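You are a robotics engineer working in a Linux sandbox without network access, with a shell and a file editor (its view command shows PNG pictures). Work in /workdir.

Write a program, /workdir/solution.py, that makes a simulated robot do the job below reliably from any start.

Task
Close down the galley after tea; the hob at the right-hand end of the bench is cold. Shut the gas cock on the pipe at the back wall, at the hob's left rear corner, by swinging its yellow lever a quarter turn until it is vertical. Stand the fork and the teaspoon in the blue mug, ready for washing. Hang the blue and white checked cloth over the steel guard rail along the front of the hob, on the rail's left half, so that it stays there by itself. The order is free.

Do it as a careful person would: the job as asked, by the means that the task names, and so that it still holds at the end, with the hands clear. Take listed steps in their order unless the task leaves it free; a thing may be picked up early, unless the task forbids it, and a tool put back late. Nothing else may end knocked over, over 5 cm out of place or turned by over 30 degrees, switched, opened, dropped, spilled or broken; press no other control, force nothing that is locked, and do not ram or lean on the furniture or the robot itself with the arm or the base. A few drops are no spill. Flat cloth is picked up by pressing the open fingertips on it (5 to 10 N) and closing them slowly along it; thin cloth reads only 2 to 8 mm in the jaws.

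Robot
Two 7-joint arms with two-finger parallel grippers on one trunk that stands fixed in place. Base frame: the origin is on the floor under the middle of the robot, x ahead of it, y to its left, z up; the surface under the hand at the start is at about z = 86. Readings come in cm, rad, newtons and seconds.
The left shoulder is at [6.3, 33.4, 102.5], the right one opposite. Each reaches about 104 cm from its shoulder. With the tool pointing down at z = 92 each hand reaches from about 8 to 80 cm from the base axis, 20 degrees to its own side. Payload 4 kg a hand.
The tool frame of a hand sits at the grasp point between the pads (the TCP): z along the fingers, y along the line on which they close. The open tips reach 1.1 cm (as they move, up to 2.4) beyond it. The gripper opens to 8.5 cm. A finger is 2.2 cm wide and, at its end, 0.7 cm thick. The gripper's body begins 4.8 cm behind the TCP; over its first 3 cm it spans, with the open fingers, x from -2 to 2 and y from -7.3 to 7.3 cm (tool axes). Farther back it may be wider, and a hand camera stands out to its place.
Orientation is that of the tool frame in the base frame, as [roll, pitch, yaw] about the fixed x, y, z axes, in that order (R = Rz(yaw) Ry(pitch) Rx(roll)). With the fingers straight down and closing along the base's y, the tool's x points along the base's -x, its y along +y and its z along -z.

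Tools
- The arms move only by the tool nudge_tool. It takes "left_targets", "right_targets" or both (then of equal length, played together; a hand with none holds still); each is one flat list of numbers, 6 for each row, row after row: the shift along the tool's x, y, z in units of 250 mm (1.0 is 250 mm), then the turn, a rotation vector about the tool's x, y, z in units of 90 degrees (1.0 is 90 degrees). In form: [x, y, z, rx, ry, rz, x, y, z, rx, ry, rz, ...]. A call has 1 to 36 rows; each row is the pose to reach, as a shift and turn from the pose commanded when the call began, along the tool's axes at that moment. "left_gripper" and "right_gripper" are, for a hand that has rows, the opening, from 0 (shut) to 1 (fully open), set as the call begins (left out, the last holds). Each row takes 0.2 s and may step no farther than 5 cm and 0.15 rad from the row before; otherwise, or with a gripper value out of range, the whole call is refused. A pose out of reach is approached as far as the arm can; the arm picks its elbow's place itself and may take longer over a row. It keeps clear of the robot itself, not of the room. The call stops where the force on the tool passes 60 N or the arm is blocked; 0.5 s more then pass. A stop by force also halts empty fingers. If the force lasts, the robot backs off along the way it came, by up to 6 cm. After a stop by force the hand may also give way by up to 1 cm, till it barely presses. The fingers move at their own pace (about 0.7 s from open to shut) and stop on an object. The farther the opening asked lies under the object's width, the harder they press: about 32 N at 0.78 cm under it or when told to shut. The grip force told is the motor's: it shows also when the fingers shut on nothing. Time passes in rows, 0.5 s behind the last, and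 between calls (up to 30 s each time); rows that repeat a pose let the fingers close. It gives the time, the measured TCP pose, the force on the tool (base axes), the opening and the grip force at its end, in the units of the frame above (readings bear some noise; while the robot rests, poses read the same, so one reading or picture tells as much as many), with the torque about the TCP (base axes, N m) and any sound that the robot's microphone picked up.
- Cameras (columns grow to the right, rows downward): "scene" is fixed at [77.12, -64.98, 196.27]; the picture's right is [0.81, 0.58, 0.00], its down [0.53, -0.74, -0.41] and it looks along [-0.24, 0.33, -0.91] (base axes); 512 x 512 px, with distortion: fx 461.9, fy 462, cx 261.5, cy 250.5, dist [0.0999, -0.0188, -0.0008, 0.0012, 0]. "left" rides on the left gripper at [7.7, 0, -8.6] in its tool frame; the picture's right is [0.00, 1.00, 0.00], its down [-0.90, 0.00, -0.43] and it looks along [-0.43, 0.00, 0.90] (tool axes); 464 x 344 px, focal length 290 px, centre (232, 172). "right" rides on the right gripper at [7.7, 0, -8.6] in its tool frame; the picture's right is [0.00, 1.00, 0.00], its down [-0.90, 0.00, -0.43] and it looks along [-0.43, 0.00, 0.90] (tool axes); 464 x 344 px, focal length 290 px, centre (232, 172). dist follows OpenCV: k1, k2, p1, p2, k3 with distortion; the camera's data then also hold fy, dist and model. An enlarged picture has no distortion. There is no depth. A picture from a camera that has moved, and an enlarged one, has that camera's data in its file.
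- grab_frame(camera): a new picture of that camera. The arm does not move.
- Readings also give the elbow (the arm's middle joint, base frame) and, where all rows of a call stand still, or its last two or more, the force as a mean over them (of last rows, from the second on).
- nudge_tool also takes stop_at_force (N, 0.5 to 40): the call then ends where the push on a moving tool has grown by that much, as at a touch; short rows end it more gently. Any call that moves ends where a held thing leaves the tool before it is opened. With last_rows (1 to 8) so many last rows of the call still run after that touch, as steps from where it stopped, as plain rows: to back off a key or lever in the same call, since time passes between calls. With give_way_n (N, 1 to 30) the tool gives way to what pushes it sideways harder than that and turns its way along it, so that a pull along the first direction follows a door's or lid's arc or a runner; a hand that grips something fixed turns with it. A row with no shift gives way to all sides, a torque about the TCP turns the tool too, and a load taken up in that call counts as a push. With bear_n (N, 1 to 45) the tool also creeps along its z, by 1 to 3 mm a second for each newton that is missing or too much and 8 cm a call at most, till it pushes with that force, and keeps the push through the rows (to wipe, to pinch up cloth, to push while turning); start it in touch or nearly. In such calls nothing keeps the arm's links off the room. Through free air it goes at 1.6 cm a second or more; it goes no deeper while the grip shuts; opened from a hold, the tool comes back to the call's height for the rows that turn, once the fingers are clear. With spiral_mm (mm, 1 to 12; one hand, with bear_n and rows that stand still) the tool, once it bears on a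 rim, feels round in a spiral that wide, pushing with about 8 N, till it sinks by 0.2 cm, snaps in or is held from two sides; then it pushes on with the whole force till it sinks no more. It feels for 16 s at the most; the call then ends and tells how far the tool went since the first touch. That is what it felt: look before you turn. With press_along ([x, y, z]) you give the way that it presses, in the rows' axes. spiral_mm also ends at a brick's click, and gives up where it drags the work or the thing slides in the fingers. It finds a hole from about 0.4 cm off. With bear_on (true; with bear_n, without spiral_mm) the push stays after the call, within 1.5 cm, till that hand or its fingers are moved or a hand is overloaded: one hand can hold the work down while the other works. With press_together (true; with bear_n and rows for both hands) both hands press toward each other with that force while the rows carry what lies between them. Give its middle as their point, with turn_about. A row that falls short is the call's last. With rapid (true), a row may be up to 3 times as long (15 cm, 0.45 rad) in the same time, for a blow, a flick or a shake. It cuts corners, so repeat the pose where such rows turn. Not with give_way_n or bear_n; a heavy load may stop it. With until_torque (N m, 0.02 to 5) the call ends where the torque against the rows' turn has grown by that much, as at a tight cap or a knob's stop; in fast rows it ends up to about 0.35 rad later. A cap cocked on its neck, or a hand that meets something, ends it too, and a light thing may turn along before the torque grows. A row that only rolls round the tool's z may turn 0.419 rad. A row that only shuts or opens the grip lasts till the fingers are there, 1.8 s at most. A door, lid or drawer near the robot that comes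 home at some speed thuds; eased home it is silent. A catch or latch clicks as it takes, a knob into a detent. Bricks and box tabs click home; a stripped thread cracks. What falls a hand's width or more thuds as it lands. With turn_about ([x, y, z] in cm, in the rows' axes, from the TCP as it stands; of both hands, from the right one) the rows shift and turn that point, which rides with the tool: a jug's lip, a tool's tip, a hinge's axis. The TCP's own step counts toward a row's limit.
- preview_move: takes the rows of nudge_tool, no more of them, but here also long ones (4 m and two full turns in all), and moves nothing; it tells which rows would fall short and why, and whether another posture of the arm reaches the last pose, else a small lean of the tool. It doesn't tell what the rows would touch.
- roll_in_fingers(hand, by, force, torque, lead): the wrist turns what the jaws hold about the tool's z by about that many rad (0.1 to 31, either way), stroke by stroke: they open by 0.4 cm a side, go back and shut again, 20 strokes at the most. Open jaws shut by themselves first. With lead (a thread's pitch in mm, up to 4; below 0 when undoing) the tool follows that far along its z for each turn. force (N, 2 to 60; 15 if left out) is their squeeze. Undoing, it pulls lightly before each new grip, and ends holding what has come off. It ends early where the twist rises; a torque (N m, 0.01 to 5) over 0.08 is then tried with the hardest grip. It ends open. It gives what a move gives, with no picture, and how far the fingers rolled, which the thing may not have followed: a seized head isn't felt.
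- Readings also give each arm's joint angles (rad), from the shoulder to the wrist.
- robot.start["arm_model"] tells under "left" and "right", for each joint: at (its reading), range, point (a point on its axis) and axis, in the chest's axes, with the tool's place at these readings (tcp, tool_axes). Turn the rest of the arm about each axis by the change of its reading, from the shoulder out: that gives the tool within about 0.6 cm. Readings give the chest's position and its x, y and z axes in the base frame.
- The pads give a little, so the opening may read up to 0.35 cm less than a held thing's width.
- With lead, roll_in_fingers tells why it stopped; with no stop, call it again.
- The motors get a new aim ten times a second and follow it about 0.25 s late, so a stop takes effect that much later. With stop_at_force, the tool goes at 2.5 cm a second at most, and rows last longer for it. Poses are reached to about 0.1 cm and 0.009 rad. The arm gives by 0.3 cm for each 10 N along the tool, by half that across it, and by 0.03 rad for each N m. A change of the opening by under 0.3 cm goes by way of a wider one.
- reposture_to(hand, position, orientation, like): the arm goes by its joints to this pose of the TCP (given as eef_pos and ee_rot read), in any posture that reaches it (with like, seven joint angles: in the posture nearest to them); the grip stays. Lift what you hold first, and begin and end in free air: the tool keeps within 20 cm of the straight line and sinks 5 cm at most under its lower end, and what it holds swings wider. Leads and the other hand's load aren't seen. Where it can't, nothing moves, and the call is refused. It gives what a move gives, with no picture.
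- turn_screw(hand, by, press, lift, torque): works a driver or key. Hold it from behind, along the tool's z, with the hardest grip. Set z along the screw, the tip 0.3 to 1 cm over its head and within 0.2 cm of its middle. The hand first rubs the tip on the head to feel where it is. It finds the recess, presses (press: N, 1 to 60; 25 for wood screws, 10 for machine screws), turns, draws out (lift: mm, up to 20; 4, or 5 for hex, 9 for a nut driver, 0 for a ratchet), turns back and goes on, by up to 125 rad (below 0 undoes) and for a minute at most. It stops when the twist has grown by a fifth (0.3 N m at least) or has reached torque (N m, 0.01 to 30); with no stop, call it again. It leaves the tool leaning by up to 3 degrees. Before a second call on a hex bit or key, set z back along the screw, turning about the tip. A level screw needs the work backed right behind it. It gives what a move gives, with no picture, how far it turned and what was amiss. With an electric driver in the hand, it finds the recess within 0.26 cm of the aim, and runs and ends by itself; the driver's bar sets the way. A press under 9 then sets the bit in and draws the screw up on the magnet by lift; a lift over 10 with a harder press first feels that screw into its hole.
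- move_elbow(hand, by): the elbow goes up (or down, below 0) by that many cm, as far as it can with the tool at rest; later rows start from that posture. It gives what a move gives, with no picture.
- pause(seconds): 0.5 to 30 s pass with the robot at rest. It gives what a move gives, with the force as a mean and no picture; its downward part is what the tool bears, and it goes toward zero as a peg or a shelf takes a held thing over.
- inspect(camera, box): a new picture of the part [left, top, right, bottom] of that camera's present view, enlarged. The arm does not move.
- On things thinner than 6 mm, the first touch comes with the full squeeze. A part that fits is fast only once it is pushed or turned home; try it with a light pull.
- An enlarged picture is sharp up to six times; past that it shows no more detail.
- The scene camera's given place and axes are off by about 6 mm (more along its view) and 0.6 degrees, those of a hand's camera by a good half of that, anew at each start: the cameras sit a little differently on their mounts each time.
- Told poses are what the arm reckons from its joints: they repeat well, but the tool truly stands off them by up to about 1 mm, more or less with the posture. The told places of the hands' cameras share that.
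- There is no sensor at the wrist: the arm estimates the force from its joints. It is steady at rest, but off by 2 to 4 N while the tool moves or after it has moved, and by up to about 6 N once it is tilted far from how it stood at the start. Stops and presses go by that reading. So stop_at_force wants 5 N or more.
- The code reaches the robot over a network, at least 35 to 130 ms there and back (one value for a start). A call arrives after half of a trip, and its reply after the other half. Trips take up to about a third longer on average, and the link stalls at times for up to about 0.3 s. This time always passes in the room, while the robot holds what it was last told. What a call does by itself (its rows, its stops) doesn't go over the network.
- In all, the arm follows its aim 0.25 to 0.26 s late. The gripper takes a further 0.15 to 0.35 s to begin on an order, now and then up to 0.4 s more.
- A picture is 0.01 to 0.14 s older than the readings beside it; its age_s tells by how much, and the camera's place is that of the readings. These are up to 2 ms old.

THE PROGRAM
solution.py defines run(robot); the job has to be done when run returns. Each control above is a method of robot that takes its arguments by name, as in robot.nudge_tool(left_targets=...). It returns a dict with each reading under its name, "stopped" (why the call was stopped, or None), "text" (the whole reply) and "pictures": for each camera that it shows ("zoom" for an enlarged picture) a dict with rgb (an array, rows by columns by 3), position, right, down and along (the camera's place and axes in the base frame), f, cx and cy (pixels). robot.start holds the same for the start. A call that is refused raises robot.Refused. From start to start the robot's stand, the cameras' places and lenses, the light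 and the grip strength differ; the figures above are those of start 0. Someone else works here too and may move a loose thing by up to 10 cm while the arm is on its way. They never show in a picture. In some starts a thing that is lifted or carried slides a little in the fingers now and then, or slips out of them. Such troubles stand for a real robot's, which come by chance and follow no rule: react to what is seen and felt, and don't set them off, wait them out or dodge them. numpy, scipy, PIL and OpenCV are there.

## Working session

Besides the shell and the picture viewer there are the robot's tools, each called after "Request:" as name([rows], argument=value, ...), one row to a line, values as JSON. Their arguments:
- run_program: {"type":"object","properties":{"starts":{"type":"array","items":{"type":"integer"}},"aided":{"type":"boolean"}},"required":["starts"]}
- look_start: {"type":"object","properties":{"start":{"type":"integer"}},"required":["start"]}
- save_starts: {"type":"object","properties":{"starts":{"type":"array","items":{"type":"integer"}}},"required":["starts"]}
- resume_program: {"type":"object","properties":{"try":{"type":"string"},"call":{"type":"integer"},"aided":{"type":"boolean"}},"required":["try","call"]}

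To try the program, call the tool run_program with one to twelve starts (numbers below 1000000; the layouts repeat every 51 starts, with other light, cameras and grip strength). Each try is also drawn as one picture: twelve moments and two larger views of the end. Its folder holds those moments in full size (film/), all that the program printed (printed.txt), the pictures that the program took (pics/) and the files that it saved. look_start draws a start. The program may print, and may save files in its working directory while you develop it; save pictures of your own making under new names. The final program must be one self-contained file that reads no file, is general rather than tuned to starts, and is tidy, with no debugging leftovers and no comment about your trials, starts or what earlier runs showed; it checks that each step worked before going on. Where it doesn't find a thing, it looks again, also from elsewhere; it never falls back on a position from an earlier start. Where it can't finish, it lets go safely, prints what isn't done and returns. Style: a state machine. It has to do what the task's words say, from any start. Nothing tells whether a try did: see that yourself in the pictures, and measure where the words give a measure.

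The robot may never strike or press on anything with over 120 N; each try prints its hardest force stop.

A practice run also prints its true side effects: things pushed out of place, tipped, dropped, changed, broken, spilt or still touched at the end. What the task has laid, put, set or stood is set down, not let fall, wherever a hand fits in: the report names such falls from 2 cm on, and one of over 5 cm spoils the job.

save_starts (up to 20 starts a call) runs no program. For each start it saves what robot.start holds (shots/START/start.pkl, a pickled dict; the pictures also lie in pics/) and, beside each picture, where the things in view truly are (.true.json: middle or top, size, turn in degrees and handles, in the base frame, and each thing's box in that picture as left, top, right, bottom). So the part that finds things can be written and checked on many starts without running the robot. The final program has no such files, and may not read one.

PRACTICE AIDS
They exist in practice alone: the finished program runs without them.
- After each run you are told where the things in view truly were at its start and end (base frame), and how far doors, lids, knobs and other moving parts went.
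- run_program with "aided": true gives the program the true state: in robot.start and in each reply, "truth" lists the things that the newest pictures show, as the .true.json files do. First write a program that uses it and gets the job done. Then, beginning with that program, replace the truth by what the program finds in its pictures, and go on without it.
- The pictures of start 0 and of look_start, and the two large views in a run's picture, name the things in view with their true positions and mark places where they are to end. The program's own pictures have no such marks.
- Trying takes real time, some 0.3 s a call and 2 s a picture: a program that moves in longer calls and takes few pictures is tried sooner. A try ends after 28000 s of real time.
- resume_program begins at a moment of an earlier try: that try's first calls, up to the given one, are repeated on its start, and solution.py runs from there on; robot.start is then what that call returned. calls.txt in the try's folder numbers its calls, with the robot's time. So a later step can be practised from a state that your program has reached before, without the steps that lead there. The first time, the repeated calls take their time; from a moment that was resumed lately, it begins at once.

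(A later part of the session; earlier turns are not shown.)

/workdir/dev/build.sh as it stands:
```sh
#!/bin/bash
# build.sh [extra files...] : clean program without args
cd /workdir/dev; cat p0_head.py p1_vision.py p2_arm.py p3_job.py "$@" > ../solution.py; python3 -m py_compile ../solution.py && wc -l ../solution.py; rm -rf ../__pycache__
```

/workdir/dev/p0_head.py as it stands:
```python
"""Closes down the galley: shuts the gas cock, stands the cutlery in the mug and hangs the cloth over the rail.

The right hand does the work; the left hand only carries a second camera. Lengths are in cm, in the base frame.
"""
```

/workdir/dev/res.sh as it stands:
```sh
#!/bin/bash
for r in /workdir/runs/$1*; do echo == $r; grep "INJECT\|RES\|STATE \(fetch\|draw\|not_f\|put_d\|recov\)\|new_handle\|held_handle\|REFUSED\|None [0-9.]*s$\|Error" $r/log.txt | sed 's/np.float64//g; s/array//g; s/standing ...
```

Request:
run_program(starts=[31,34,38], aided=true)

```text
start 31: the program ran to its end; ended at 660 s after 391 calls; force stops 0; side effects: fork was dropped, not set down; spoon was dropped, not set down; picture: runs/025_start31/film.png
truly, at the start (base frame, cm): gas cock middle [94.4, -34.8, 105.0], turned to 90.0 degrees (shut 0.0, open 90.0); fork middle [63.0, -10.0, 87.1], turned -90.0 degrees; mug blue top [84.0, -14.0, 86.4], turned -90.0 degrees; teaspoon middle [31.0, -35.0, 86.7], turned -90.0 degrees; dish cloth middle [40.0, -7.9, 86.2], its own corners [[28.4, 4.1, 86.3], [28.2, -19.6, 86.1], [51.9, -19.3, 86.1], [51.9, 3.0, 86.1]], 97% lying open; cereal bowl middle [62.0, 13.5, 89.4], turned -90.0 degrees; kitchen scale tare button middle [54.4, 31.5, 87.9], slid to -0.0 (shut 0.0, open 0.2)
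truly, at the end (base frame, cm): gas cock middle [94.4, -34.8, 105.0], turned to 90.0 degrees (shut 0.0, open 90.0); fork middle [86.8, -12.0, 93.7], turned -147.0 degrees; mug blue top [84.1, -14.0, 86.4], turned -89.0 degrees; teaspoon middle [85.6, -13.9, 91.7], turned -152.0 degrees; dish cloth middle [40.0, -7.9, 86.2], its own corners [[28.4, 4.1, 86.3], [28.2, -19.6, 86.1], [51.9, -19.3, 86.1], [51.9, 3.0, 86.1]], 97% lying open; galley light switch middle [96.4, -14.7, 122.8], turned to 0.0 degrees (shut 0.0, open 40.0); water pump switch middle [96.4, -5.3, 121.2], turned to 40.0 degrees (shut 0.0, open 40.0); cereal bowl middle [62.0, 13.5, 89.4], turned -90.0 degrees; kitchen scale middle [63.0, 37.0, 86.9], turned -90.0 degrees; enamel mug middle [84.2, -15.5, 90.0], turned -89.0 degrees; lid middle [94.0, 26.5, 107.0], turned -90.0 degrees; flask cup middle [94.0, 17.0, 109.2], turned -90.0 degrees; funnel middle [81.5, 17.0, 92.2], turned -90.0 degrees; spray bottle trigger middle [91.7, 9.4, 108.5], turned to -0.0 degrees (shut 0.0, open 20.0); measuring jug middle [43.0, 48.5, 93.2], turned -90.0 degrees; plastic cup middle [80.0, 48.5, 91.0], turned -90.0 degrees
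truly, parts that move: gas cock turns from 0 (shut) to 90 (open) degrees: 90 at the start, 90 to 90 on the way, 90 at the end; kitchen scale tare button slides from 0 (shut) to 2 (open) mm: -0 at the start, -0 to -0 on the way, -0 at the end; dial turns from 0 (shut) to 355 (open) degrees: 0 at the start, 0 to 0 on the way, 0 at the end; spray bottle trigger turns from 0 (shut) to 20 (open) degrees: -0 at the start, -0 to -0 on the way, -0 at the end; water pump switch turns from 0 (shut) to 40 (open) degrees: 40 at the start, 40 to 40 on the way, 40 at the end; galley light switch turns from 0 (shut) to 40 (open) degrees: 0 at the start, 0 to 0 on the way, 0 at the end
Trouble while standing the fork in the mug: injected
Trouble while standing the fork in the mug: injected
Trouble while standing the teaspoon in the mug: injected
Trouble while standing the teaspoon in the mug: injected
Trouble while standing the teaspoon in the mug: injected
Done: shutting the gas cock
Done: standing the fork in the mug
Done: standing the teaspoon in the mug
Done: hanging the cloth over the rail

start 34: the program ran to its end; ended at 618 s after 354 calls; force stops 0; side effects: fork was dropped, not set down; spoon was dropped, not set down; picture: runs/025_start34/film.png
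truly, at the start (base frame, cm): gas cock middle [94.4, -34.8, 105.0], turned to 90.0 degrees (shut 0.0, open 90.0); fork middle [63.0, -10.0, 87.1], turned -90.0 degrees; mug blue top [84.0, -14.0, 86.4], turned -90.0 degrees; teaspoon middle [31.0, -35.0, 86.7], turned -90.0 degrees; dish cloth middle [40.0, -7.9, 86.2], its own corners [[28.4, 4.1, 86.3], [28.2, -19.6, 86.1], [51.9, -19.3, 86.1], [51.9, 3.0, 86.1]], 97% lying open; cereal bowl middle [62.0, 13.5, 89.4], turned -90.0 degrees; kitchen scale tare button middle [54.4, 31.5, 87.9], slid to -0.0 (shut 0.0, open 0.2)
truly, at the end (base frame, cm): gas cock middle [94.4, -34.8, 105.0], turned to 90.0 degrees (shut 0.0, open 90.0); fork middle [84.8, -7.6, 86.2], turned -148.0 degrees; mug blue top [84.9, -14.3, 86.4], turned -98.0 degrees; teaspoon middle [87.6, -13.3, 92.4], turned -144.0 degrees; dish cloth middle [40.0, -7.9, 86.2], its own corners [[28.4, 4.1, 86.3], [28.2, -19.6, 86.1], [51.9, -19.3, 86.1], [51.9, 3.0, 86.1]], 98% lying open; galley light switch middle [96.4, -14.7, 122.8], turned to 0.0 degrees (shut 0.0, open 40.0); kitchen scale tare button middle [54.4, 31.5, 87.9], slid to -0.0 (shut 0.0, open 0.2); water pump switch middle [96.4, -5.3, 121.2], turned to 40.0 degrees (shut 0.0, open 40.0); cereal bowl middle [62.0, 13.5, 89.4], turned -90.0 degrees; kitchen scale middle [63.0, 37.0, 86.9], turned -90.0 degrees; enamel mug middle [84.6, -15.8, 90.0], turned -98.0 degrees; lid middle [94.0, 26.5, 107.0], turned -90.0 degrees; flask cup middle [94.0, 17.0, 109.2], turned -90.0 degrees; funnel middle [81.5, 17.0, 92.2], turned -90.0 degrees; spray bottle trigger middle [91.7, 9.4, 108.5], turned to -0.0 degrees (shut 0.0, open 20.0); measuring jug middle [43.0, 48.5, 93.2], turned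 -90.0 degrees
truly, parts that move: gas cock turns from 0 (shut) to 90 (open) degrees: 90 at the start, 90 to 90 on the way, 90 at the end; kitchen scale tare button slides from 0 (shut) to 2 (open) mm: -0 at the start, -0 to -0 on the way, -0 at the end; dial turns from 0 (shut) to 355 (open) degrees: 0 at the start, 0 to 0.1 on the way, 0.1 at the end; spray bottle trigger turns from 0 (shut) to 20 (open) degrees: -0 at the start, -0 to -0 on the way, -0 at the end; water pump switch turns from 0 (shut) to 40 (open) degrees: 40 at the start, 40 to 40 on the way, 40 at the end; galley light switch turns from 0 (shut) to 40 (open) degrees: 0 at the start, 0 to 0 on the way, 0 at the end
Trouble while standing the fork in the mug: injected
Trouble while standing the fork in the mug: injected
Trouble while standing the teaspoon in the mug: injected
Trouble while standing the teaspoon in the mug: injected
Trouble while standing the teaspoon in the mug: injected
Done: shutting the gas cock
Not done: standing the fork in the mug
Done: standing the teaspoon in the mug
Done: hanging the cloth over the rail

start 38: the program ran to its end; ended at 779 s after 475 calls; force stops 0; side effects: none; picture: runs/025_start38/film.png
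truly, at the start (base frame, cm): gas cock middle [94.4, -39.8, 105.0], turned to 90.0 degrees (shut 0.0, open 90.0); fork middle [63.0, -15.0, 87.1], turned -90.0 degrees; mug blue top [84.0, -19.0, 86.4], turned -90.0 degrees; teaspoon middle [31.0, -40.0, 86.7], turned -90.0 degrees; dish cloth middle [40.0, -12.9, 86.2], its own corners [[28.4, -0.9, 86.3], [28.2, -24.6, 86.1], [51.9, -24.3, 86.1], [51.9, -2.0, 86.1]], 97% lying open; cereal bowl middle [62.0, 8.5, 89.4], turned -90.0 degrees
truly, at the end (base frame, cm): gas cock middle [94.4, -39.8, 105.0], turned to 90.0 degrees (shut 0.0, open 90.0); fork middle [81.7, -16.2, 87.1], turned -131.0 degrees; mug blue top [84.8, -19.5, 86.4], turned -90.0 degrees; teaspoon middle [81.0, -11.9, 86.8], turned -165.0 degrees; dish cloth middle [40.0, -12.9, 86.2], its own corners [[28.4, -0.9, 86.3], [28.2, -24.6, 86.1], [51.9, -24.3, 86.1], [51.9, -2.0, 86.1]], 97% lying open; enamel mug middle [84.8, -21.0, 90.0], turned -90.0 degrees; dial middle [94.0, -9.5, 90.8], turned to 0.0 degrees (shut 0.0, open 355.0); spray bottle middle [93.0, 1.0, 99.5], turned -70.0 degrees; kitchen timer middle [94.0, -9.5, 87.7], turned -90.0 degrees; water pump switch middle [96.4, -10.3, 121.2], turned to 40.0 degrees (shut 0.0, open 40.0); galley light switch middle [96.4, -19.7, 122.8], turned to 0.0 degrees (shut 0.0, open 40.0); cereal bowl middle [62.0, 8.5, 89.4], turned -90.0 degrees; kitchen scale tare button middle [54.4, 26.5, 87.9], slid to -0.0 (shut 0.0, open 0.2); funnel middle [81.5, 12.0, 92.2], turned -90.0 degrees; kitchen scale middle [63.0, 32.0, 86.9], turned -90.0 degrees; vacuum flask middle [94.0, 12.0, 98.6], turned -90.0 degrees
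truly, parts that move: gas cock turns from 0 (shut) to 90 (open) degrees: 90 at the start, 90 to 90 on the way, 90 at the end; kitchen scale tare button slides from 0 (shut) to 2 (open) mm: -0 at the start, -0 to -0 on the way, -0 at the end; dial turns from 0 (shut) to 355 (open) degrees: 0 at the start, 0 to 0 on the way, 0 at the end; spray bottle trigger turns from 0 (shut) to 20 (open) degrees: -0 at the start, -0 to -0 on the way, -0 at the end; water pump switch turns from 0 (shut) to 40 (open) degrees: 40 at the start, 40 to 40 on the way, 40 at the end; galley light switch turns from 0 (shut) to 40 (open) degrees: 0 at the start, 0 to 0 on the way, 0 at the end
Trouble while standing the fork in the mug: injected
Trouble while standing the fork in the mug: injected
Trouble while standing the fork in the mug: stopped in row 3 (right hand): the held thing left the tool; the commanded pose is now the measured one
Trouble while standing the fork in the mug: stopped in row 2 (right hand): the held thing left the tool; the commanded pose is now the measured one
Trouble while standing the teaspoon in the mug: injected
Trouble while standing the teaspoon in the mug: injected
Trouble while standing the teaspoon in the mug: the thing slipped out of the fingers
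Done: shutting the gas cock
Not done: standing the fork in the mug
Not done: standing the teaspoon in the mug
Done: hanging the cloth over the rail
```

```bash
cd /workdir; dev/build.sh; dev/res.sh 025
```

```text
1337 ../solution.py
== /workdir/runs/025_start31
RES hold (6.0, 180, 0, 0) true ([63.0, -10.0, 87.1], -90.0, 0);
INJ DROP fork 0.21 at [ 63.16 -10.51 105.2 ];recover; new_handle 0.02;RES hold (8, 180, 24, -8) true ([75.9, -9.0, 87.1], -167.0, 0);fetch_piece;put_down;recover;RES hold (6.0, 180, 0, 0) true ([60.1, -10.7, 87.1], -169.0, 0);
INJ DROP fork 0.47 at [ 69.45 -10.72 106.42];recover; new_handle 0.02;RES hold None true ([79.9, -8.5, 86.9], -151.0, 99);draw_piece;RES hold (6.0, 180, 24, -8) true ([79.8, -5.3, 87.1], -148.0, 0);fetch_piece;put_down;recover;RES hold (6.0, 180, 0, 0) true ([60.1, -10.8, 87.1], -150.0, 0); held_handle (-4.0, 5.90); new_handle 0.21;RES hold (6.0, 180, 0, -4) true ([31.0, -35.0, 86.7], -90.0, 0);
INJ DROP teaspoon 0.19 at [ 62.62 -10.89 104.08];recover; new_handle 0.04;RES hold (8, 180, 12, -15) true ([77.4, -5.4, 86.7], -152.0, 13);fetch_piece;put_down;recover;RES hold (6.0, 180, 0, 0) true ([60.0, -11.3, 86.7], -158.0, 13);
INJ DROP teaspoon 0.3 at [ 62.62 -10.9 104.08];recover; new_handle 0.08;RES hold (6.0, 180, 12, 15) true ([72.3, 2.4, 86.5], -169.0, 150);recover;RES hold (6.0, 180, 12, 15) true ([72.2, 2.3, 86.8], -165.0, 176);fetch_piece;put_down;recover;RES hold (6.0, 180, 0, 0) true ([59.5, -10.3, 86.8], -165.0, 176);
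INJ DROP teaspoon 0.63 at [ 73.59 -12.18 104.08];recover; new_handle 0.03;RES hold (6.0, 180, 24, 0) true ([81.3, -2.2, 86.7], -139.0, 18);fetch_piece;put_down;recover;RES hold (6.0, 180, 0, 0) true ([60.2, -10.6, 86.7], -140.0, 0); held_handle (-9.0, 5.90); new_handle 0.20;
== /workdir/runs/025_start34
RES hold (6.0, 180, 0, 0) true ([63.0, -10.0, 87.1], -90.0, 0);
INJ DROP fork 0.18 at [ 62.53 -10.51 105.2 ];recover; new_handle 0.09;RES hold (6.0, 180, 12, 0) true ([70.7, -9.5, 86.2], -164.0, 175);fetch_piece;put_down;recover;RES hold (6.0, 180, 0, 0) true ([60.1, -10.7, 86.2], -164.0, 174);
INJ DROP fork 0.55 at [ 73.25 -11.34 106.66];recover; new_handle 0.09;RES hold (6.0, 180, 24, -15) true ([84.0, -6.3, 86.2], -143.0, 175);recover;RES hold None true ([84.5, -6.9, 86.2], -144.0, 175);draw_piece;not_found;RES hold (2, 180, 36, -15) true ([84.5, -6.9, 86.2], -144.0, 175);recover;RES hold None true ([84.8, -7.6, 86.2], -149.0, 175);draw_piece;not_found;RES hold (6.0, 180, 0, -4) true ([31.0, -35.0, 86.7], -90.0, 0);
INJ DROP teaspoon 0.22 at [ 62.83 -11.03 104.14];recover; new_handle 0.06;RES hold (6.0, 180, 12, -15) true ([77.5, -4.7, 86.7], -134.0, 18);fetch_piece;put_down;recover;RES hold (6.0, 180, 0, 0) true ([60.7, -10.9, 86.7], -136.0, 18);
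INJ DROP teaspoon 0.3 at [ 62.82 -11.03 104.11];recover; new_handle 0.02;RES hold (8, 180, 12, -8) true ([77.5, -5.4, 86.7], -149.0, 0);fetch_piece;put_down;recover;RES hold (6.0, 180, 0, 0) true ([60.4, -10.8, 86.7], -151.0, 0);
INJ DROP teaspoon 0.52 at [ 70.38 -12.02 104.25];recover; new_handle 0.01;RES hold (6.0, 180, 24, -15) true ([83.2, -5.6, 86.7], -149.0, 5);fetch_piece;put_down;recover;RES hold (6.0, 180, 0, 0) true ([61.2, -10.8, 86.7], -154.0, 18); held_handle (-9.0, 6.30); new_handle 0.29;
== /workdir/runs/025_start38
RES hold (6.0, 180, 0, 0) true ([63.0, -15.0, 87.1], -90.0, 0);
INJ DROP fork 0.13 at [ 58.87 -15.35 104.56];recover; new_handle 0.01;RES hold (6.0, 180, 0, -4) true ([64.5, -14.5, 87.1], -136.0, 0);
INJ DROP fork 0.4 at [ 69.58 -16.26 106.13];recover; new_handle 0.02;RES hold (6.0, 180, 12, -15) true ([79.6, -14.3, 87.1], -112.0, 0);recover;RES hold (6.0, 180, 12, -15) true ([80.0, -14.5, 87.1], -115.0, 0);recover;not_found;RES hold (6.0, 180, 12, -15) true ([80.3, -14.6, 87.1], -117.0, 0);recover;RES hold (6.0, 180, 12, -15) true ([80.7, -14.9, 87.1], -120.0, 0);recover;RES hold (2, 180, 24, -15) true ([81.0, -15.2, 87.1], -125.0, 0);recover;RES hold (6.0, 180, 0, -4) true ([31.0, -40.0, 86.7], -90.0, 0);
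INJ DROP teaspoon 0.11 at [ 59.01 -15.61 104.03];recover; new_handle 0.01;RES hold (6.0, 180, 12, 0) true ([73.9, -9.6, 86.7], -156.0, 18);fetch_piece;put_down;recover;RES hold (6.0, 180, 0, 0) true ([59.5, -16.1, 86.7], -155.0, 0);
INJ DROP teaspoon 0.39 at [ 66.5 -16.68 104.09];recover; new_handle 0.02;RES hold (2, 0, 24, -15) true ([82.4, -11.9, 86.8], -144.0, 176);recover;RES hold (2, 180, 24, -15) true ([82.7, -13.1, 86.8], -134.0, 176);fetch_piece;recover;RES hold (2, 0, 12, -8) true ([81.1, -12.4, 86.8], -157.0, 176);recover;RES hold (2, 0, 12, 0) true ([81.0, -12.0, 86.8], -157.0, 176);recover;RES hold (2, 0, 12, 0) true ([81.0, -12.0, 86.8], -160.0, 176);recover;RES hold (2, 0, 12, 0) true ([81.0, -12.0, 86.8], -162.0, 176);recover;RES hold (2, 0, 12, 0) true ([81.0, -11.9, 86.8], -162.0, 176);recover;RES hold (2, 0, 12, 0) true ([81.0, -11.9, 86.8], -163.0, 176);recover;RES hold (2, 0, 12, 0) true ([81.0, -11.9, 86.8], -164.0, 176);recover;
```

```bash
cd /workdir; ls; wc -l dev/p*.py solution.py; ls runs | tail -30
```

```text
dev
pics
runs
shots
solution.py
start0
     4 dev/p0_head.py
   615 dev/p1_vision.py
   161 dev/p2_arm.py
   557 dev/p3_job.py
  1337 solution.py
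  2674 total
015_start20
016_start21
016_start22
017_start23
017_start24
018_start24
018_start29
019_start20
019_start29
020_start20
020_start29
021_start0
021_start12
021_start29
021_start7
022_start0
022_start12
022_start29
023_start200
023_start201
023_start202
023_start203
023_start204
023_start205
024_start30
024_start31
024_start34
025_start31
025_start34
025_start38
```

```bash
cd /workdir; cat dev/p0_head.py dev/p2_arm.py
```

```text
"""Closes down the galley: shuts the gas cock, stands the cutlery in the mug and hangs the cloth over the rail.

The right hand does the work; the left hand only carries a second camera. Lengths are in cm, in the base frame.
"""


# ---------------------------------------------------------------- arms

class Hindered(Exception):
    """The arm did not get where it was sent."""


class Slipped(Exception):
    """What the hand held has left it."""


def aim(azimuth, lift=0.0, roll=0.0):
    """Tool axes with the fingers raised by lift from straight down toward the azimuth, the camera on the upper side."""
    ahead, angle = level(azimuth), math.radians(lift)
    x, z = ahead * math.cos(angle) + UP * math.sin(angle), ahead * math.sin(angle) - UP * math.cos(angle)
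    return np.column_stack([x, np.cross(z, x), z]) @ Rotation.from_euler("x", roll, degrees=True).as_matrix()


def camera_pose(place, target):
    """The tool pose that puts a hand's camera at the place, looking at the target."""
    along = unit(target - place)
    right = unit(np.cross(along, UP))
    axes = Rotation.from_matrix(np.column_stack([right, np.cross(along, right), along]) @ CAMERA_AXES).as_matrix()
    return place - axes @ CAMERA_PLACE, axes


def turn_between(first, second):
    return Rotation.from_matrix(first.T @ second).as_rotvec()


def gripper_outline(opening):
    """Points along the outer links of both fingers, the gripper's body and the camera, in tool axes."""
    gap = opening / 2
    knees = np.array([(gap, 2.3), (gap + 2.6, -2.75), (5.66 + 0.22 * gap, -7.1), (4.0, -11.0)])
    profile = np.vstack([np.linspace(first, second, 10) for first, second in zip(knees, knees[1:])])
    body = [(y, z) for y in (0.0, 1.5, 3.0) for z in np.arange(-5.2, -11, -0.8)]
    camera = [(x, y, -8.0) for x in (4.0, 6.5, 9.0) for y in (-3.0, 0.0, 3.0)]
    return np.array(camera + [(side * x, other * y, z) for x, points in ((1.0, profile), (1.7, body))
                              for y, z in points for side in (-1, 1) for other in (-1, 1)])


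class Kinematics:
    """The arm's model, used to ask for postures with the elbow up and the wrist far from its limits."""

    def __init__(self, start, side):
        model, chest, origin = start["arm_model"][side], np.array(start["chest axes"]).T, np.array(start["chest position"])
        self.zero, self.limits = np.array(model["at"]), np.array(model["range"])
        self.points = np.array(model["point"]) @ chest.T + origin
        self.axes = np.array([unit(chest @ axis) for axis in model["axis"]])
        self.tcp, self.tool = chest @ model["tcp"] + origin, chest @ np.array(model["tool_axes"]).T

    def forward(self, angles):
        turn, shift, points, axes = np.eye(3), np.zeros(3), [], []
        for point, axis, angle in zip(self.points, self.axes, angles - self.zero):
            points.append(turn @ point + shift)
            axes.append(turn @ axis)
            joint = Rotation.from_rotvec(axis * angle).as_matrix()
            turn, shift = turn @ joint, shift + turn @ (point - joint @ point)
        return turn @ self.tcp + shift, turn @ self.tool, np.array(points), np.array(axes)

    def posture(self, position, rotation, wrist):
        azimuth = math.radians(heading(position - self.points[1])) * self.axes[0][2]
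        seed = np.array([azimuth, 0.3, 0.0, 1.3, *wrist])
        angles = seed
        for round_ in range(80):
            tcp, tool, points, axes = self.forward(angles)
            error = np.concatenate([(position - tcp) / 50, Rotation.from_matrix(rotation @ tool.T).as_rotvec()])
            jacobian = np.vstack([np.cross(axes, tcp - points).T / 50, axes.T])
            inverse = jacobian.T @ np.linalg.inv(jacobian @ jacobian.T + 1e-3 * np.eye(6))
            step = inverse @ error
            if round_ < 65:
                step += (np.eye(7) - inverse @ jacobian) @ ((seed - angles) * [0, 0, 0.3, 0, 0.1, 0, 0])
            angles = np.clip(angles + step * min(1, 0.3 / (np.abs(step).max() + 1e-9)), *(self.limits + [0.03, -0.03]).T)
        return angles


class Arm:
    """Moves one hand by poses in the base frame, and watches over what it holds."""

    def __init__(self, robot, side, wrist):
        self.robot, self.side, self.wrist = robot, side, wrist
        self.kinematics = Kinematics(robot.start, side)
        self.holding = False
        self._read(robot.start)
        self.position, self.rotation = self.measured

    def reaches(self, position, rotation):
        """Tells whether the arm reaches the pose with a little to spare."""
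        position = position + unit(position - self.kinematics.points[1])
        tcp, tool, *_ = self.kinematics.forward(self.kinematics.posture(position, rotation, self.wrist))
        return np.linalg.norm(tcp - position) < 0.2 and np.linalg.norm(turn_between(tool, rotation)) < 0.01

    def _read(self, reply):
        self.measured = np.array(reply[self.side + "_eef_pos"]), Rotation.from_euler("xyz", reply[self.side + "_ee_rot"]).as_matrix()
        self.opening = reply[self.side + "_opening"]

    def _finish(self, reply, pose, may_touch=False, creeps=False):
        """Takes in a move's reply; tells whether the move ended at a touch."""
        self._read(reply)
        stop = reply["stopped"] or ""
        short = np.linalg.norm(self.measured[0] - pose[0]) > 1.2 or np.linalg.norm(turn_between(self.measured[1], pose[1])) > 0.1
        self.position, self.rotation = self.measured if stop or short or creeps else pose
        if self.holding and (self.opening < 0.1 or "left the tool" in stop):
            self.holding = False
            raise Slipped("the thing slipped out of the fingers")
        if may_touch and "as much as was asked" in stop:
            return True
        if stop or (short and not creeps):
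            raise Hindered(stop or "the pose is out of reach")
        return False

    def _send(self, rows, grip=None, **options):
        numbers = [np.concatenate([self.rotation.T @ (position - self.position) / 25, turn_between(self.rotation, rotation) / (math.pi / 2)])
                   for position, rotation in rows]
        options[self.side + "_targets"] = np.ravel(numbers).tolist()
        if grip is not None:
            options[self.side + "_gripper"] = float(grip)
        return self._finish(self.robot.nudge_tool(**options), rows[-1], "stop_at_force" in options, "bear_n" in options)

    def follow(self, poses, step=4.0, turn=0.12, grip=None, touch=None):
        """Goes through the poses in rows of at most step cm and turn rad; tells whether a push of touch N ended it."""
        rows, last = [], (self.position, self.rotation)
        for position, rotation in poses:
            shift, spin = position - last[0], turn_between(last[1], rotation)
            count = max(1, math.ceil(np.linalg.norm(shift) / step), math.ceil(np.linalg.norm(spin) / turn))
            rows += [(last[0] + shift * k / count, last[1] @ Rotation.from_rotvec(spin * k / count).as_matrix()) for k in range(1, count + 1)]
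            last = (position, rotation)
        batch = min(36, int(2.8 / turn))
        options = {"stop_at_force": touch} if touch else {}
        return any(self._send(rows[first:first + batch], grip, **options) for first in range(0, len(rows), batch))

    def move(self, position, rotation=None, **options):
        return self.follow([(position, self.rotation if rotation is None else rotation)], **options)

    def shift(self, offset, **options):
        return self.move(self.position + offset, **options)

    def grip(self, opening, **options):
        self._send([(self.position, self.rotation)] * 4, opening, **options)

    def release(self, opening):
        self.holding = False
        self.grip(opening)

    def travel(self, position, rotation):
        """Goes to a pose through free air; a large turn is made by the joints, so that the elbow stays up."""
        if np.linalg.norm(turn_between(self.rotation, rotation)) > 0.65:
            try:
                reply = self.robot.reposture_to(hand=self.side, position=position.tolist(),
                                                orientation=Rotation.from_matrix(rotation).as_euler("xyz").tolist(),
                                                like=self.kinematics.posture(position, rotation, self.wrist).tolist())
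            except self.robot.Refused:
                pass
            else:
                self._finish(reply, (position, rotation))
                return
        self.move(position, rotation)

    def look(self):
        return View(self.robot.grab_frame(camera=self.side)["pictures"][self.side], self.opening)
```

```bash
cd /workdir; sed -n 1,330p dev/p3_job.py
```

```text
# ---------------------------------------------------------------- the job

COCK = "shutting the gas cock"
FORK = "standing the fork in the mug"
SPOON = "standing the teaspoon in the mug"
CLOTH = "hanging the cloth over the rail"
LENGTHS = {FORK: (16.7, 19.0, 23.0), SPOON: (12.0, 13.5, 16.7)}
STUB = 6.0
STANDING_HOLD = (STUB, 180, 0)
DROOP = -6.0
TRIES = 12
FINGER = 2.4
FULL_OPENING = 8.5
LEAN = 35


class Job:
    """A state machine: each state is a method that does one step, checks it and returns the next state."""

    def __init__(self, robot):
        self.right, self.left = Arm(robot, "right", (0.0, 1.4, 0.0)), Arm(robot, "left", (1.3, -1.0, -1.0))
        self.troubles = (Slipped, Hindered, robot.Refused)
        self.tries = dict.fromkeys((COCK, FORK, SPOON, CLOTH), 0)
        self.done, self.last_seen, self.chore = set(), {}, None
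        self.rail = self.mug = self.backdrop = None
        self.lever = self.pivot = self.outward = None
        self.swing = UP
        self.piece = self.hold = self.stub = self.droop = None
        self.cloth_gap = 0.35
        self.pinch = self.edge = self.hang = None
        self.way_back = []

    def work(self):
        state = self.survey
        while state:
            try:
                state = state()
            except self.troubles as trouble:
                print(f"Trouble while {self.chore or 'looking round'}: {trouble}")
                state = self.recover

    # ------------------------------------------------------------ shared steps

    def facing(self, azimuth, lift):
        """Tool axes as by aim, with the azimuth counted from the way into the hob."""
        return aim(heading(self.rail.inward) + azimuth, lift)

    def has_room(self, position, rotation, opening, gap):
        """Tells whether the hand can come to this pose along its fingers, and keep that gap to the rail and the mug."""
        outline = position + gripper_outline(opening * FULL_OPENING) @ rotation.T
        swept = outline - np.arange(12)[:, None, None] * rotation[:, 2]
        least = self.rail.distances(swept).min() - 1.05
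        if self.mug:
            least = min(least, self.mug.distances(swept, level(heading(self.rail.inward) + LEAN)).min() - 0.3)
        return least > gap and all(self.right.reaches(position - back * rotation[:, 2], rotation) for back in (0, 17))

    def bench_views(self):
        """Looks down at the bench from one place after another, first near where the wanted thing was last seen."""
        change = 3 * (self.tries[self.chore] - 1) % 9
        places = ((18, 20, 0, 15), (-9, -4, 90, 20), (-5, 20, 0, 15), (24, 18, 0, 40),
                  (-9, -24, 90, 20), (12, 32, 0, 15), (8, 8, 0, 5), (30, 10, 20, 30))
        poses = [(self.rail.place(depth + change / 3, left - change, 30), self.facing(azimuth, lift)) for depth, left, azimuth, lift in places]
        if self.chore in self.last_seen:
            poses.sort(key=lambda pose: np.linalg.norm(pose[0] + 22 * pose[1][:, 2] - self.last_seen[self.chore]))
        self.right.grip(1.0)
        for pose in poses:
            self.right.travel(*pose)
            yield self.right.look()

    def touch_bench(self):
        """Lowers the fingertips onto the bench, or onto cloth that lies on it."""
        ahead = self.right.rotation[:, 2]
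        for _ in range(2):
            self.right.shift((BENCH + 1.0 - self.right.position[2]) / ahead[2] * ahead, step=0.4, touch=7)
            if self.right.position[2] < BENCH + FINGER + 1.5:
                return
        raise Hindered("something is in the way of the fingers")

    def come_near(self, position, rotation, opening):
        """Brings the hand down along its fingers, to 4 cm short of the pose."""
        self.right.travel(position - 17 * rotation[:, 2], rotation)
        self.right.move(position - 11 * rotation[:, 2], step=1.5, grip=opening)
        if self.right.move(position - 4 * rotation[:, 2], step=1, touch=10):
            raise Hindered("something is in the way of the hand")

    def take_hold(self, widest):
        """Tells whether the shut fingers have something of the expected width between them."""
        self.right.holding = 0.1 < self.right.opening < widest
        self.way_back = [(self.right.position, self.right.rotation)]
        return self.right.holding

    def carry(self, *poses, **options):
        self.way_back = list(poses[::-1]) + self.way_back
        self.right.follow(poses, **options)

    def rest_left(self):
        self.left.travel(*camera_pose(self.rail.place(20, 60, 40), self.rail.place(42, 18, 4)))

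    def again(self, state):
        """Repeats a step, while tries are left."""
        self.tries[self.chore] += 1
        return state if self.tries[self.chore] < TRIES else self.recover

    # ------------------------------------------------------------ general states

    def survey(self):
        """Finds the guard rail, from which the rest of the galley is laid out."""
        self.left.travel(np.array([45, 28, BENCH + 32]), aim(0, 20))
        rounds = (((36, -28, 30, 12), (40, -42, 26, 5), (40, -64, 26, 5), (48, -66, 29, -5), (48, -44, 29, -5)),
                  ((38, -16, 34, 10), (38, -40, 34, 10), (38, -66, 36, 10), (46, -68, 38, 0), (46, -28, 36, 0)),
                  ((54, -14, 36, 5), (54, -40, 38, 5), (52, -66, 38, 5), (32, -64, 36, 8), (32, -34, 36, 8)))
        for places in rounds:
            views = []
            for x, y, height, lift in places:
                self.right.travel(np.array([x, y, BENCH + height]), aim(0, lift))
                views.append(self.right.look())
            self.rail = find_rail(views)
            if self.rail:
                return self.choose
        print("The hob's guard rail was not found.")
        return self.finish

    def choose(self):
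        self.backdrop = None
        for chore, state in ((COCK, self.find_cock), (FORK, self.find_piece), (SPOON, self.find_piece), (CLOTH, self.find_cloth)):
            if chore not in self.done and self.tries[chore] < TRIES:
                self.chore = chore
                self.tries[chore] += 1
                return state
        return self.finish

    def not_found(self):
        """A search from all places in vain uses up several tries."""
        self.tries[self.chore] += 4
        return self.choose

    def recover(self):
        """Backs the hand off to free air after a trouble."""
        if self.right.holding:
            return self.put_down
        with suppress(*self.troubles):
            self.right.shift(-5 * self.right.rotation[:, 2], step=1.5)
        with suppress(*self.troubles):
            self.right.move(at_height(self.right.position, max(self.right.position[2] - BENCH, 24)), step=3)
        if self.rail is None:
            self.tries[COCK] += 4
            return self.survey if self.tries[COCK] < TRIES else self.finish
        return self.check_piece if self.backdrop else self.choose

    def put_down(self):
        """Sets what the hand holds back where it was taken from."""
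        self.backdrop = None
        with suppress(*self.troubles):
            self.right.follow(self.way_back[:-1], step=3)
        with suppress(*self.troubles):
            self.right.move(at_height(self.right.position, FINGER), step=0.5, touch=7)
        with suppress(*self.troubles):
            self.right.release(0.4)
        return self.recover

    def finish(self):
        with suppress(*self.troubles):
            self.right.move(at_height(self.right.position, max(self.right.position[2] - BENCH, 32)))
        for chore in self.tries:
            print(("Done: " if chore in self.done else "Not done: ") + chore)

    # ------------------------------------------------------------ gas cock

    def find_cock(self):
        """Looks for the lever on the wall behind the hob's left side."""
        views = []
        for place in ((28, 7, 28), (28, -3, 28), (24, 14, 24), (22, 2, 22), (20, -6, 32), (20, 10, 34)):
            self.right.travel(self.rail.place(*place), self.facing(0, 92))
            views.append(self.right.look())
            lever = find_lever(*views[-2:]) if len(views) > 1 else None
            if lever:
                break
        else:
            return self.not_found
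        self.right.grip(0.0)
        self.lever = self.examine_lever(lever.hub if self.pivot is None else self.pivot)
        if self.lever is None or self.lever_is_vertical():
            return self.leave_cock
        if self.pivot is None:
            self.pivot = self.lever.hub + self.lever.along
            self.outward = self.rail.leftward * np.sign(self.lever.along @ self.rail.leftward)
        return self.swing_lever

    def examine_lever(self, pivot):
        views = []
        for back, left, rise in ((16, 5, 1), (14.5, -4, -2)):
            self.right.move(pivot - back * self.rail.inward + left * self.rail.leftward + rise * UP, self.facing(-8, 90))
            views.append(self.right.look())
        return find_lever(*views)

    def lever_angle(self):
        """Degrees from level, in the plane of the wall."""
        return math.degrees(math.atan2(abs(self.lever.along[2]), abs(self.lever.along @ self.rail.leftward)))

    def lever_is_vertical(self):
        return self.lever_angle() > 86

    def swing_lever(self):
        """Pushes the lever round its pivot with the side of the shut fingers, until its stop is felt."""
        def beside(degrees, gap):
            cos, sin = math.cos(math.radians(degrees)), math.sin(math.radians(degrees))
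            along, onward = cos * self.outward + sin * self.swing, cos * self.swing - sin * self.outward
            aside = self.lever.width / 2 + 1.1 * cos + 0.7 * sin + gap
            return self.pivot + (self.lever.length - 2.5) * along - aside * onward - 0.8 * self.rail.inward

        start = self.lever_angle() * np.sign((self.lever.middle - self.pivot) @ self.swing)
        self.right.move(beside(start, 0.9) - 6 * self.rail.inward)
        if self.right.move(beside(start, 0.9), step=0.5, touch=9):
            raise Hindered("the fingers met something on the way to the lever")
        arc = [beside(degrees, 0) for degrees in np.arange(start, 86, 8)] + [beside(90, gap) for gap in np.arange(0.3, -1.3, -0.25)]
        stopped = self.right.follow([(point, self.right.rotation) for point in arc], step=0.5, touch=9)
        stuck = stopped and np.linalg.norm(self.right.position - beside(start, 0)) < 1.0
        self.right.shift(1.2 * unit(beside(start if stuck else 80, 1) - beside(start if stuck else 80, 0)))
        self.right.shift(-8 * self.rail.inward)
        if stuck and abs(start) < 10:
            self.swing = -self.swing
        self.lever = self.examine_lever(self.pivot)
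        return self.leave_cock

    def leave_cock(self):
        if self.lever and self.lever_is_vertical():
            self.done.add(COCK)
        self.right.move(self.rail.place(26, 8, 28))
        return self.choose

    # ------------------------------------------------------------ cutlery

    def staging(self):
        """Where the right hand waits, short of the mug."""
        return self.rail.place(17, 16.5, 18), self.facing(50, 20)

    def watch_mug(self):
        """Looks at the mug from the side with the left hand's camera."""
        place = self.mug.foot - 18 * self.rail.inward + 24 * self.rail.leftward + 38 * UP
        self.left.travel(*camera_pose(place, self.mug.foot + 12 * UP))
        return self.left.look()

    def locate_mug(self):
        views = []
        for place in ((10, 44, 40), (30, 50, 42), (20, 38, 38), (2, 34, 40), (34, 42, 38)):
            self.left.travel(*camera_pose(self.rail.place(*place), self.rail.place(42, 18, 4)))
            views.append(self.left.look())
            self.mug = find_mug(views[-3:]) if len(views) > 1 else None
            if self.mug:
                self.mug = find_mug(views[-2:] + [self.watch_mug()]) or self.mug
                break
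        return self.mug

    def pick_out(self, view):
        """The wanted piece, if the view shows it lying on the bench; a handle's end may be lost against the bench's front edge."""
        shortest, usual, longest = LENGTHS[self.chore]
        mug = view.on_level(view.project(self.mug.rim), BENCH)
        for piece in find_cutlery(view, self.rail):
            lost = 2.0 if self.rail.depth_and_left(piece.end)[0] < -9 else 0.0
            if shortest - lost < piece.length < longest and np.linalg.norm(piece.middle - mug) > 6:
                return piece.lengthened(usual)
        return None

    def find_piece(self):
        if self.mug is None:
            self.right.travel(*self.staging())
            if not self.locate_mug():
                return self.not_found
        self.rest_left()
        for view in self.bench_views():
            self.piece = self.pick_out(view)
            if self.piece:
                return self.hover_over_piece
        return self.not_found

    def grasp_pose(self, hold):
        """The pose for a hold: that far from the handle's end, the camera turned so far from the head, with a lift and a roll."""
        stub, turn, lift, roll = hold
        rotation = aim(self.piece.degrees + turn, lift, roll)
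        return at_height(self.piece.at(stub), 0) - rotation @ (-1.1 * bool(lift), 0, FINGER), rotation

    def choose_hold(self):
        """A hold fit for standing the piece; far back on the bench, failing that, any hold that the hand has room and reach for."""
        holds = [(*STANDING_HOLD, roll) for roll in (0, 4, -4, 8, -8)]
        if self.rail.depth_and_left(self.piece.middle)[0] > 24:
            holds += [(stub, turn, lift, roll) for lift, stub, turn, roll in
                      itertools.product((0, 12, 24, 36, 46), (STUB, 8, 4, 2), (180, 0), (0, 8, -8, 15, -15))]
        return next((hold for hold in holds if self.has_room(*self.grasp_pose(hold), 0.4, 0.4 if abs(hold[3]) > 4 else 0.8)), None)

    def hover_pose(self):
        """Over the piece and clear of the rail's line of sight, or slanting toward it where that is out of reach."""
        spot = self.piece.at(STUB)
        away, gap = self.rail.way_out(spot)
        pose = at_height(spot + max(7 - gap, 0) * away, 22), aim(self.piece.degrees + 180)
        if self.right.reaches(*pose):
            return pose
        rotation = self.facing(15, 35)
        return at_height(self.piece.middle, 0) + 4 * rotation[:, 0] - 25 * rotation[:, 2], rotation

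    def hover_over_piece(self):
        """Looks again from above, until the piece lies where it was expected."""
        for _ in range(4):
            self.last_seen[self.chore] = self.piece.middle
            self.right.travel(*self.hover_pose())
            expected, self.piece = self.piece, self.pick_out(self.right.look()) or self.piece
            if np.linalg.norm(self.piece.end - expected.end) < 2 and self.piece.along @ expected.along > 0.99:
                self.hold = self.choose_hold()
                return self.grasp_piece if self.hold else self.draw_piece
        return self.choose

    def draw_piece(self):
        """Reaches behind a piece that lies too near the rail for a grasp, and draws it out along the bench."""
        away, _ = self.rail.way_out(self.piece.at(STUB))
        slant = self.piece.along @ away
        spot = at_height(self.piece.at(np.clip(0.55 - 0.8 * slant, 0.25, 0.6) * self.piece.length), 0)
        behind, end = 1.2 + 1.5 * abs(slant), max(5.7 - self.rail.way_out(spot)[1], 1.0)

        def hooking(way, lift, roll):
            rotation = aim(heading(-away), lift, roll)
            return spot + way * away - rotation @ (-1.1, 0, FINGER), rotation

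        lean = next(((lift, roll) for lift in range(8, 37, 4) for roll in (0, 20, -20, 35, -35)
                     if self.has_room(*hooking(-behind, lift, roll), 0.0, 0.3)), None)
        if lean is None:
            return self.not_found
        self.come_near(*hooking(-behind, *lean), 0.0)
        self.touch_bench()
        rise = self.right.position[2] - hooking(-behind, *lean)[0][2] + 0.2
```

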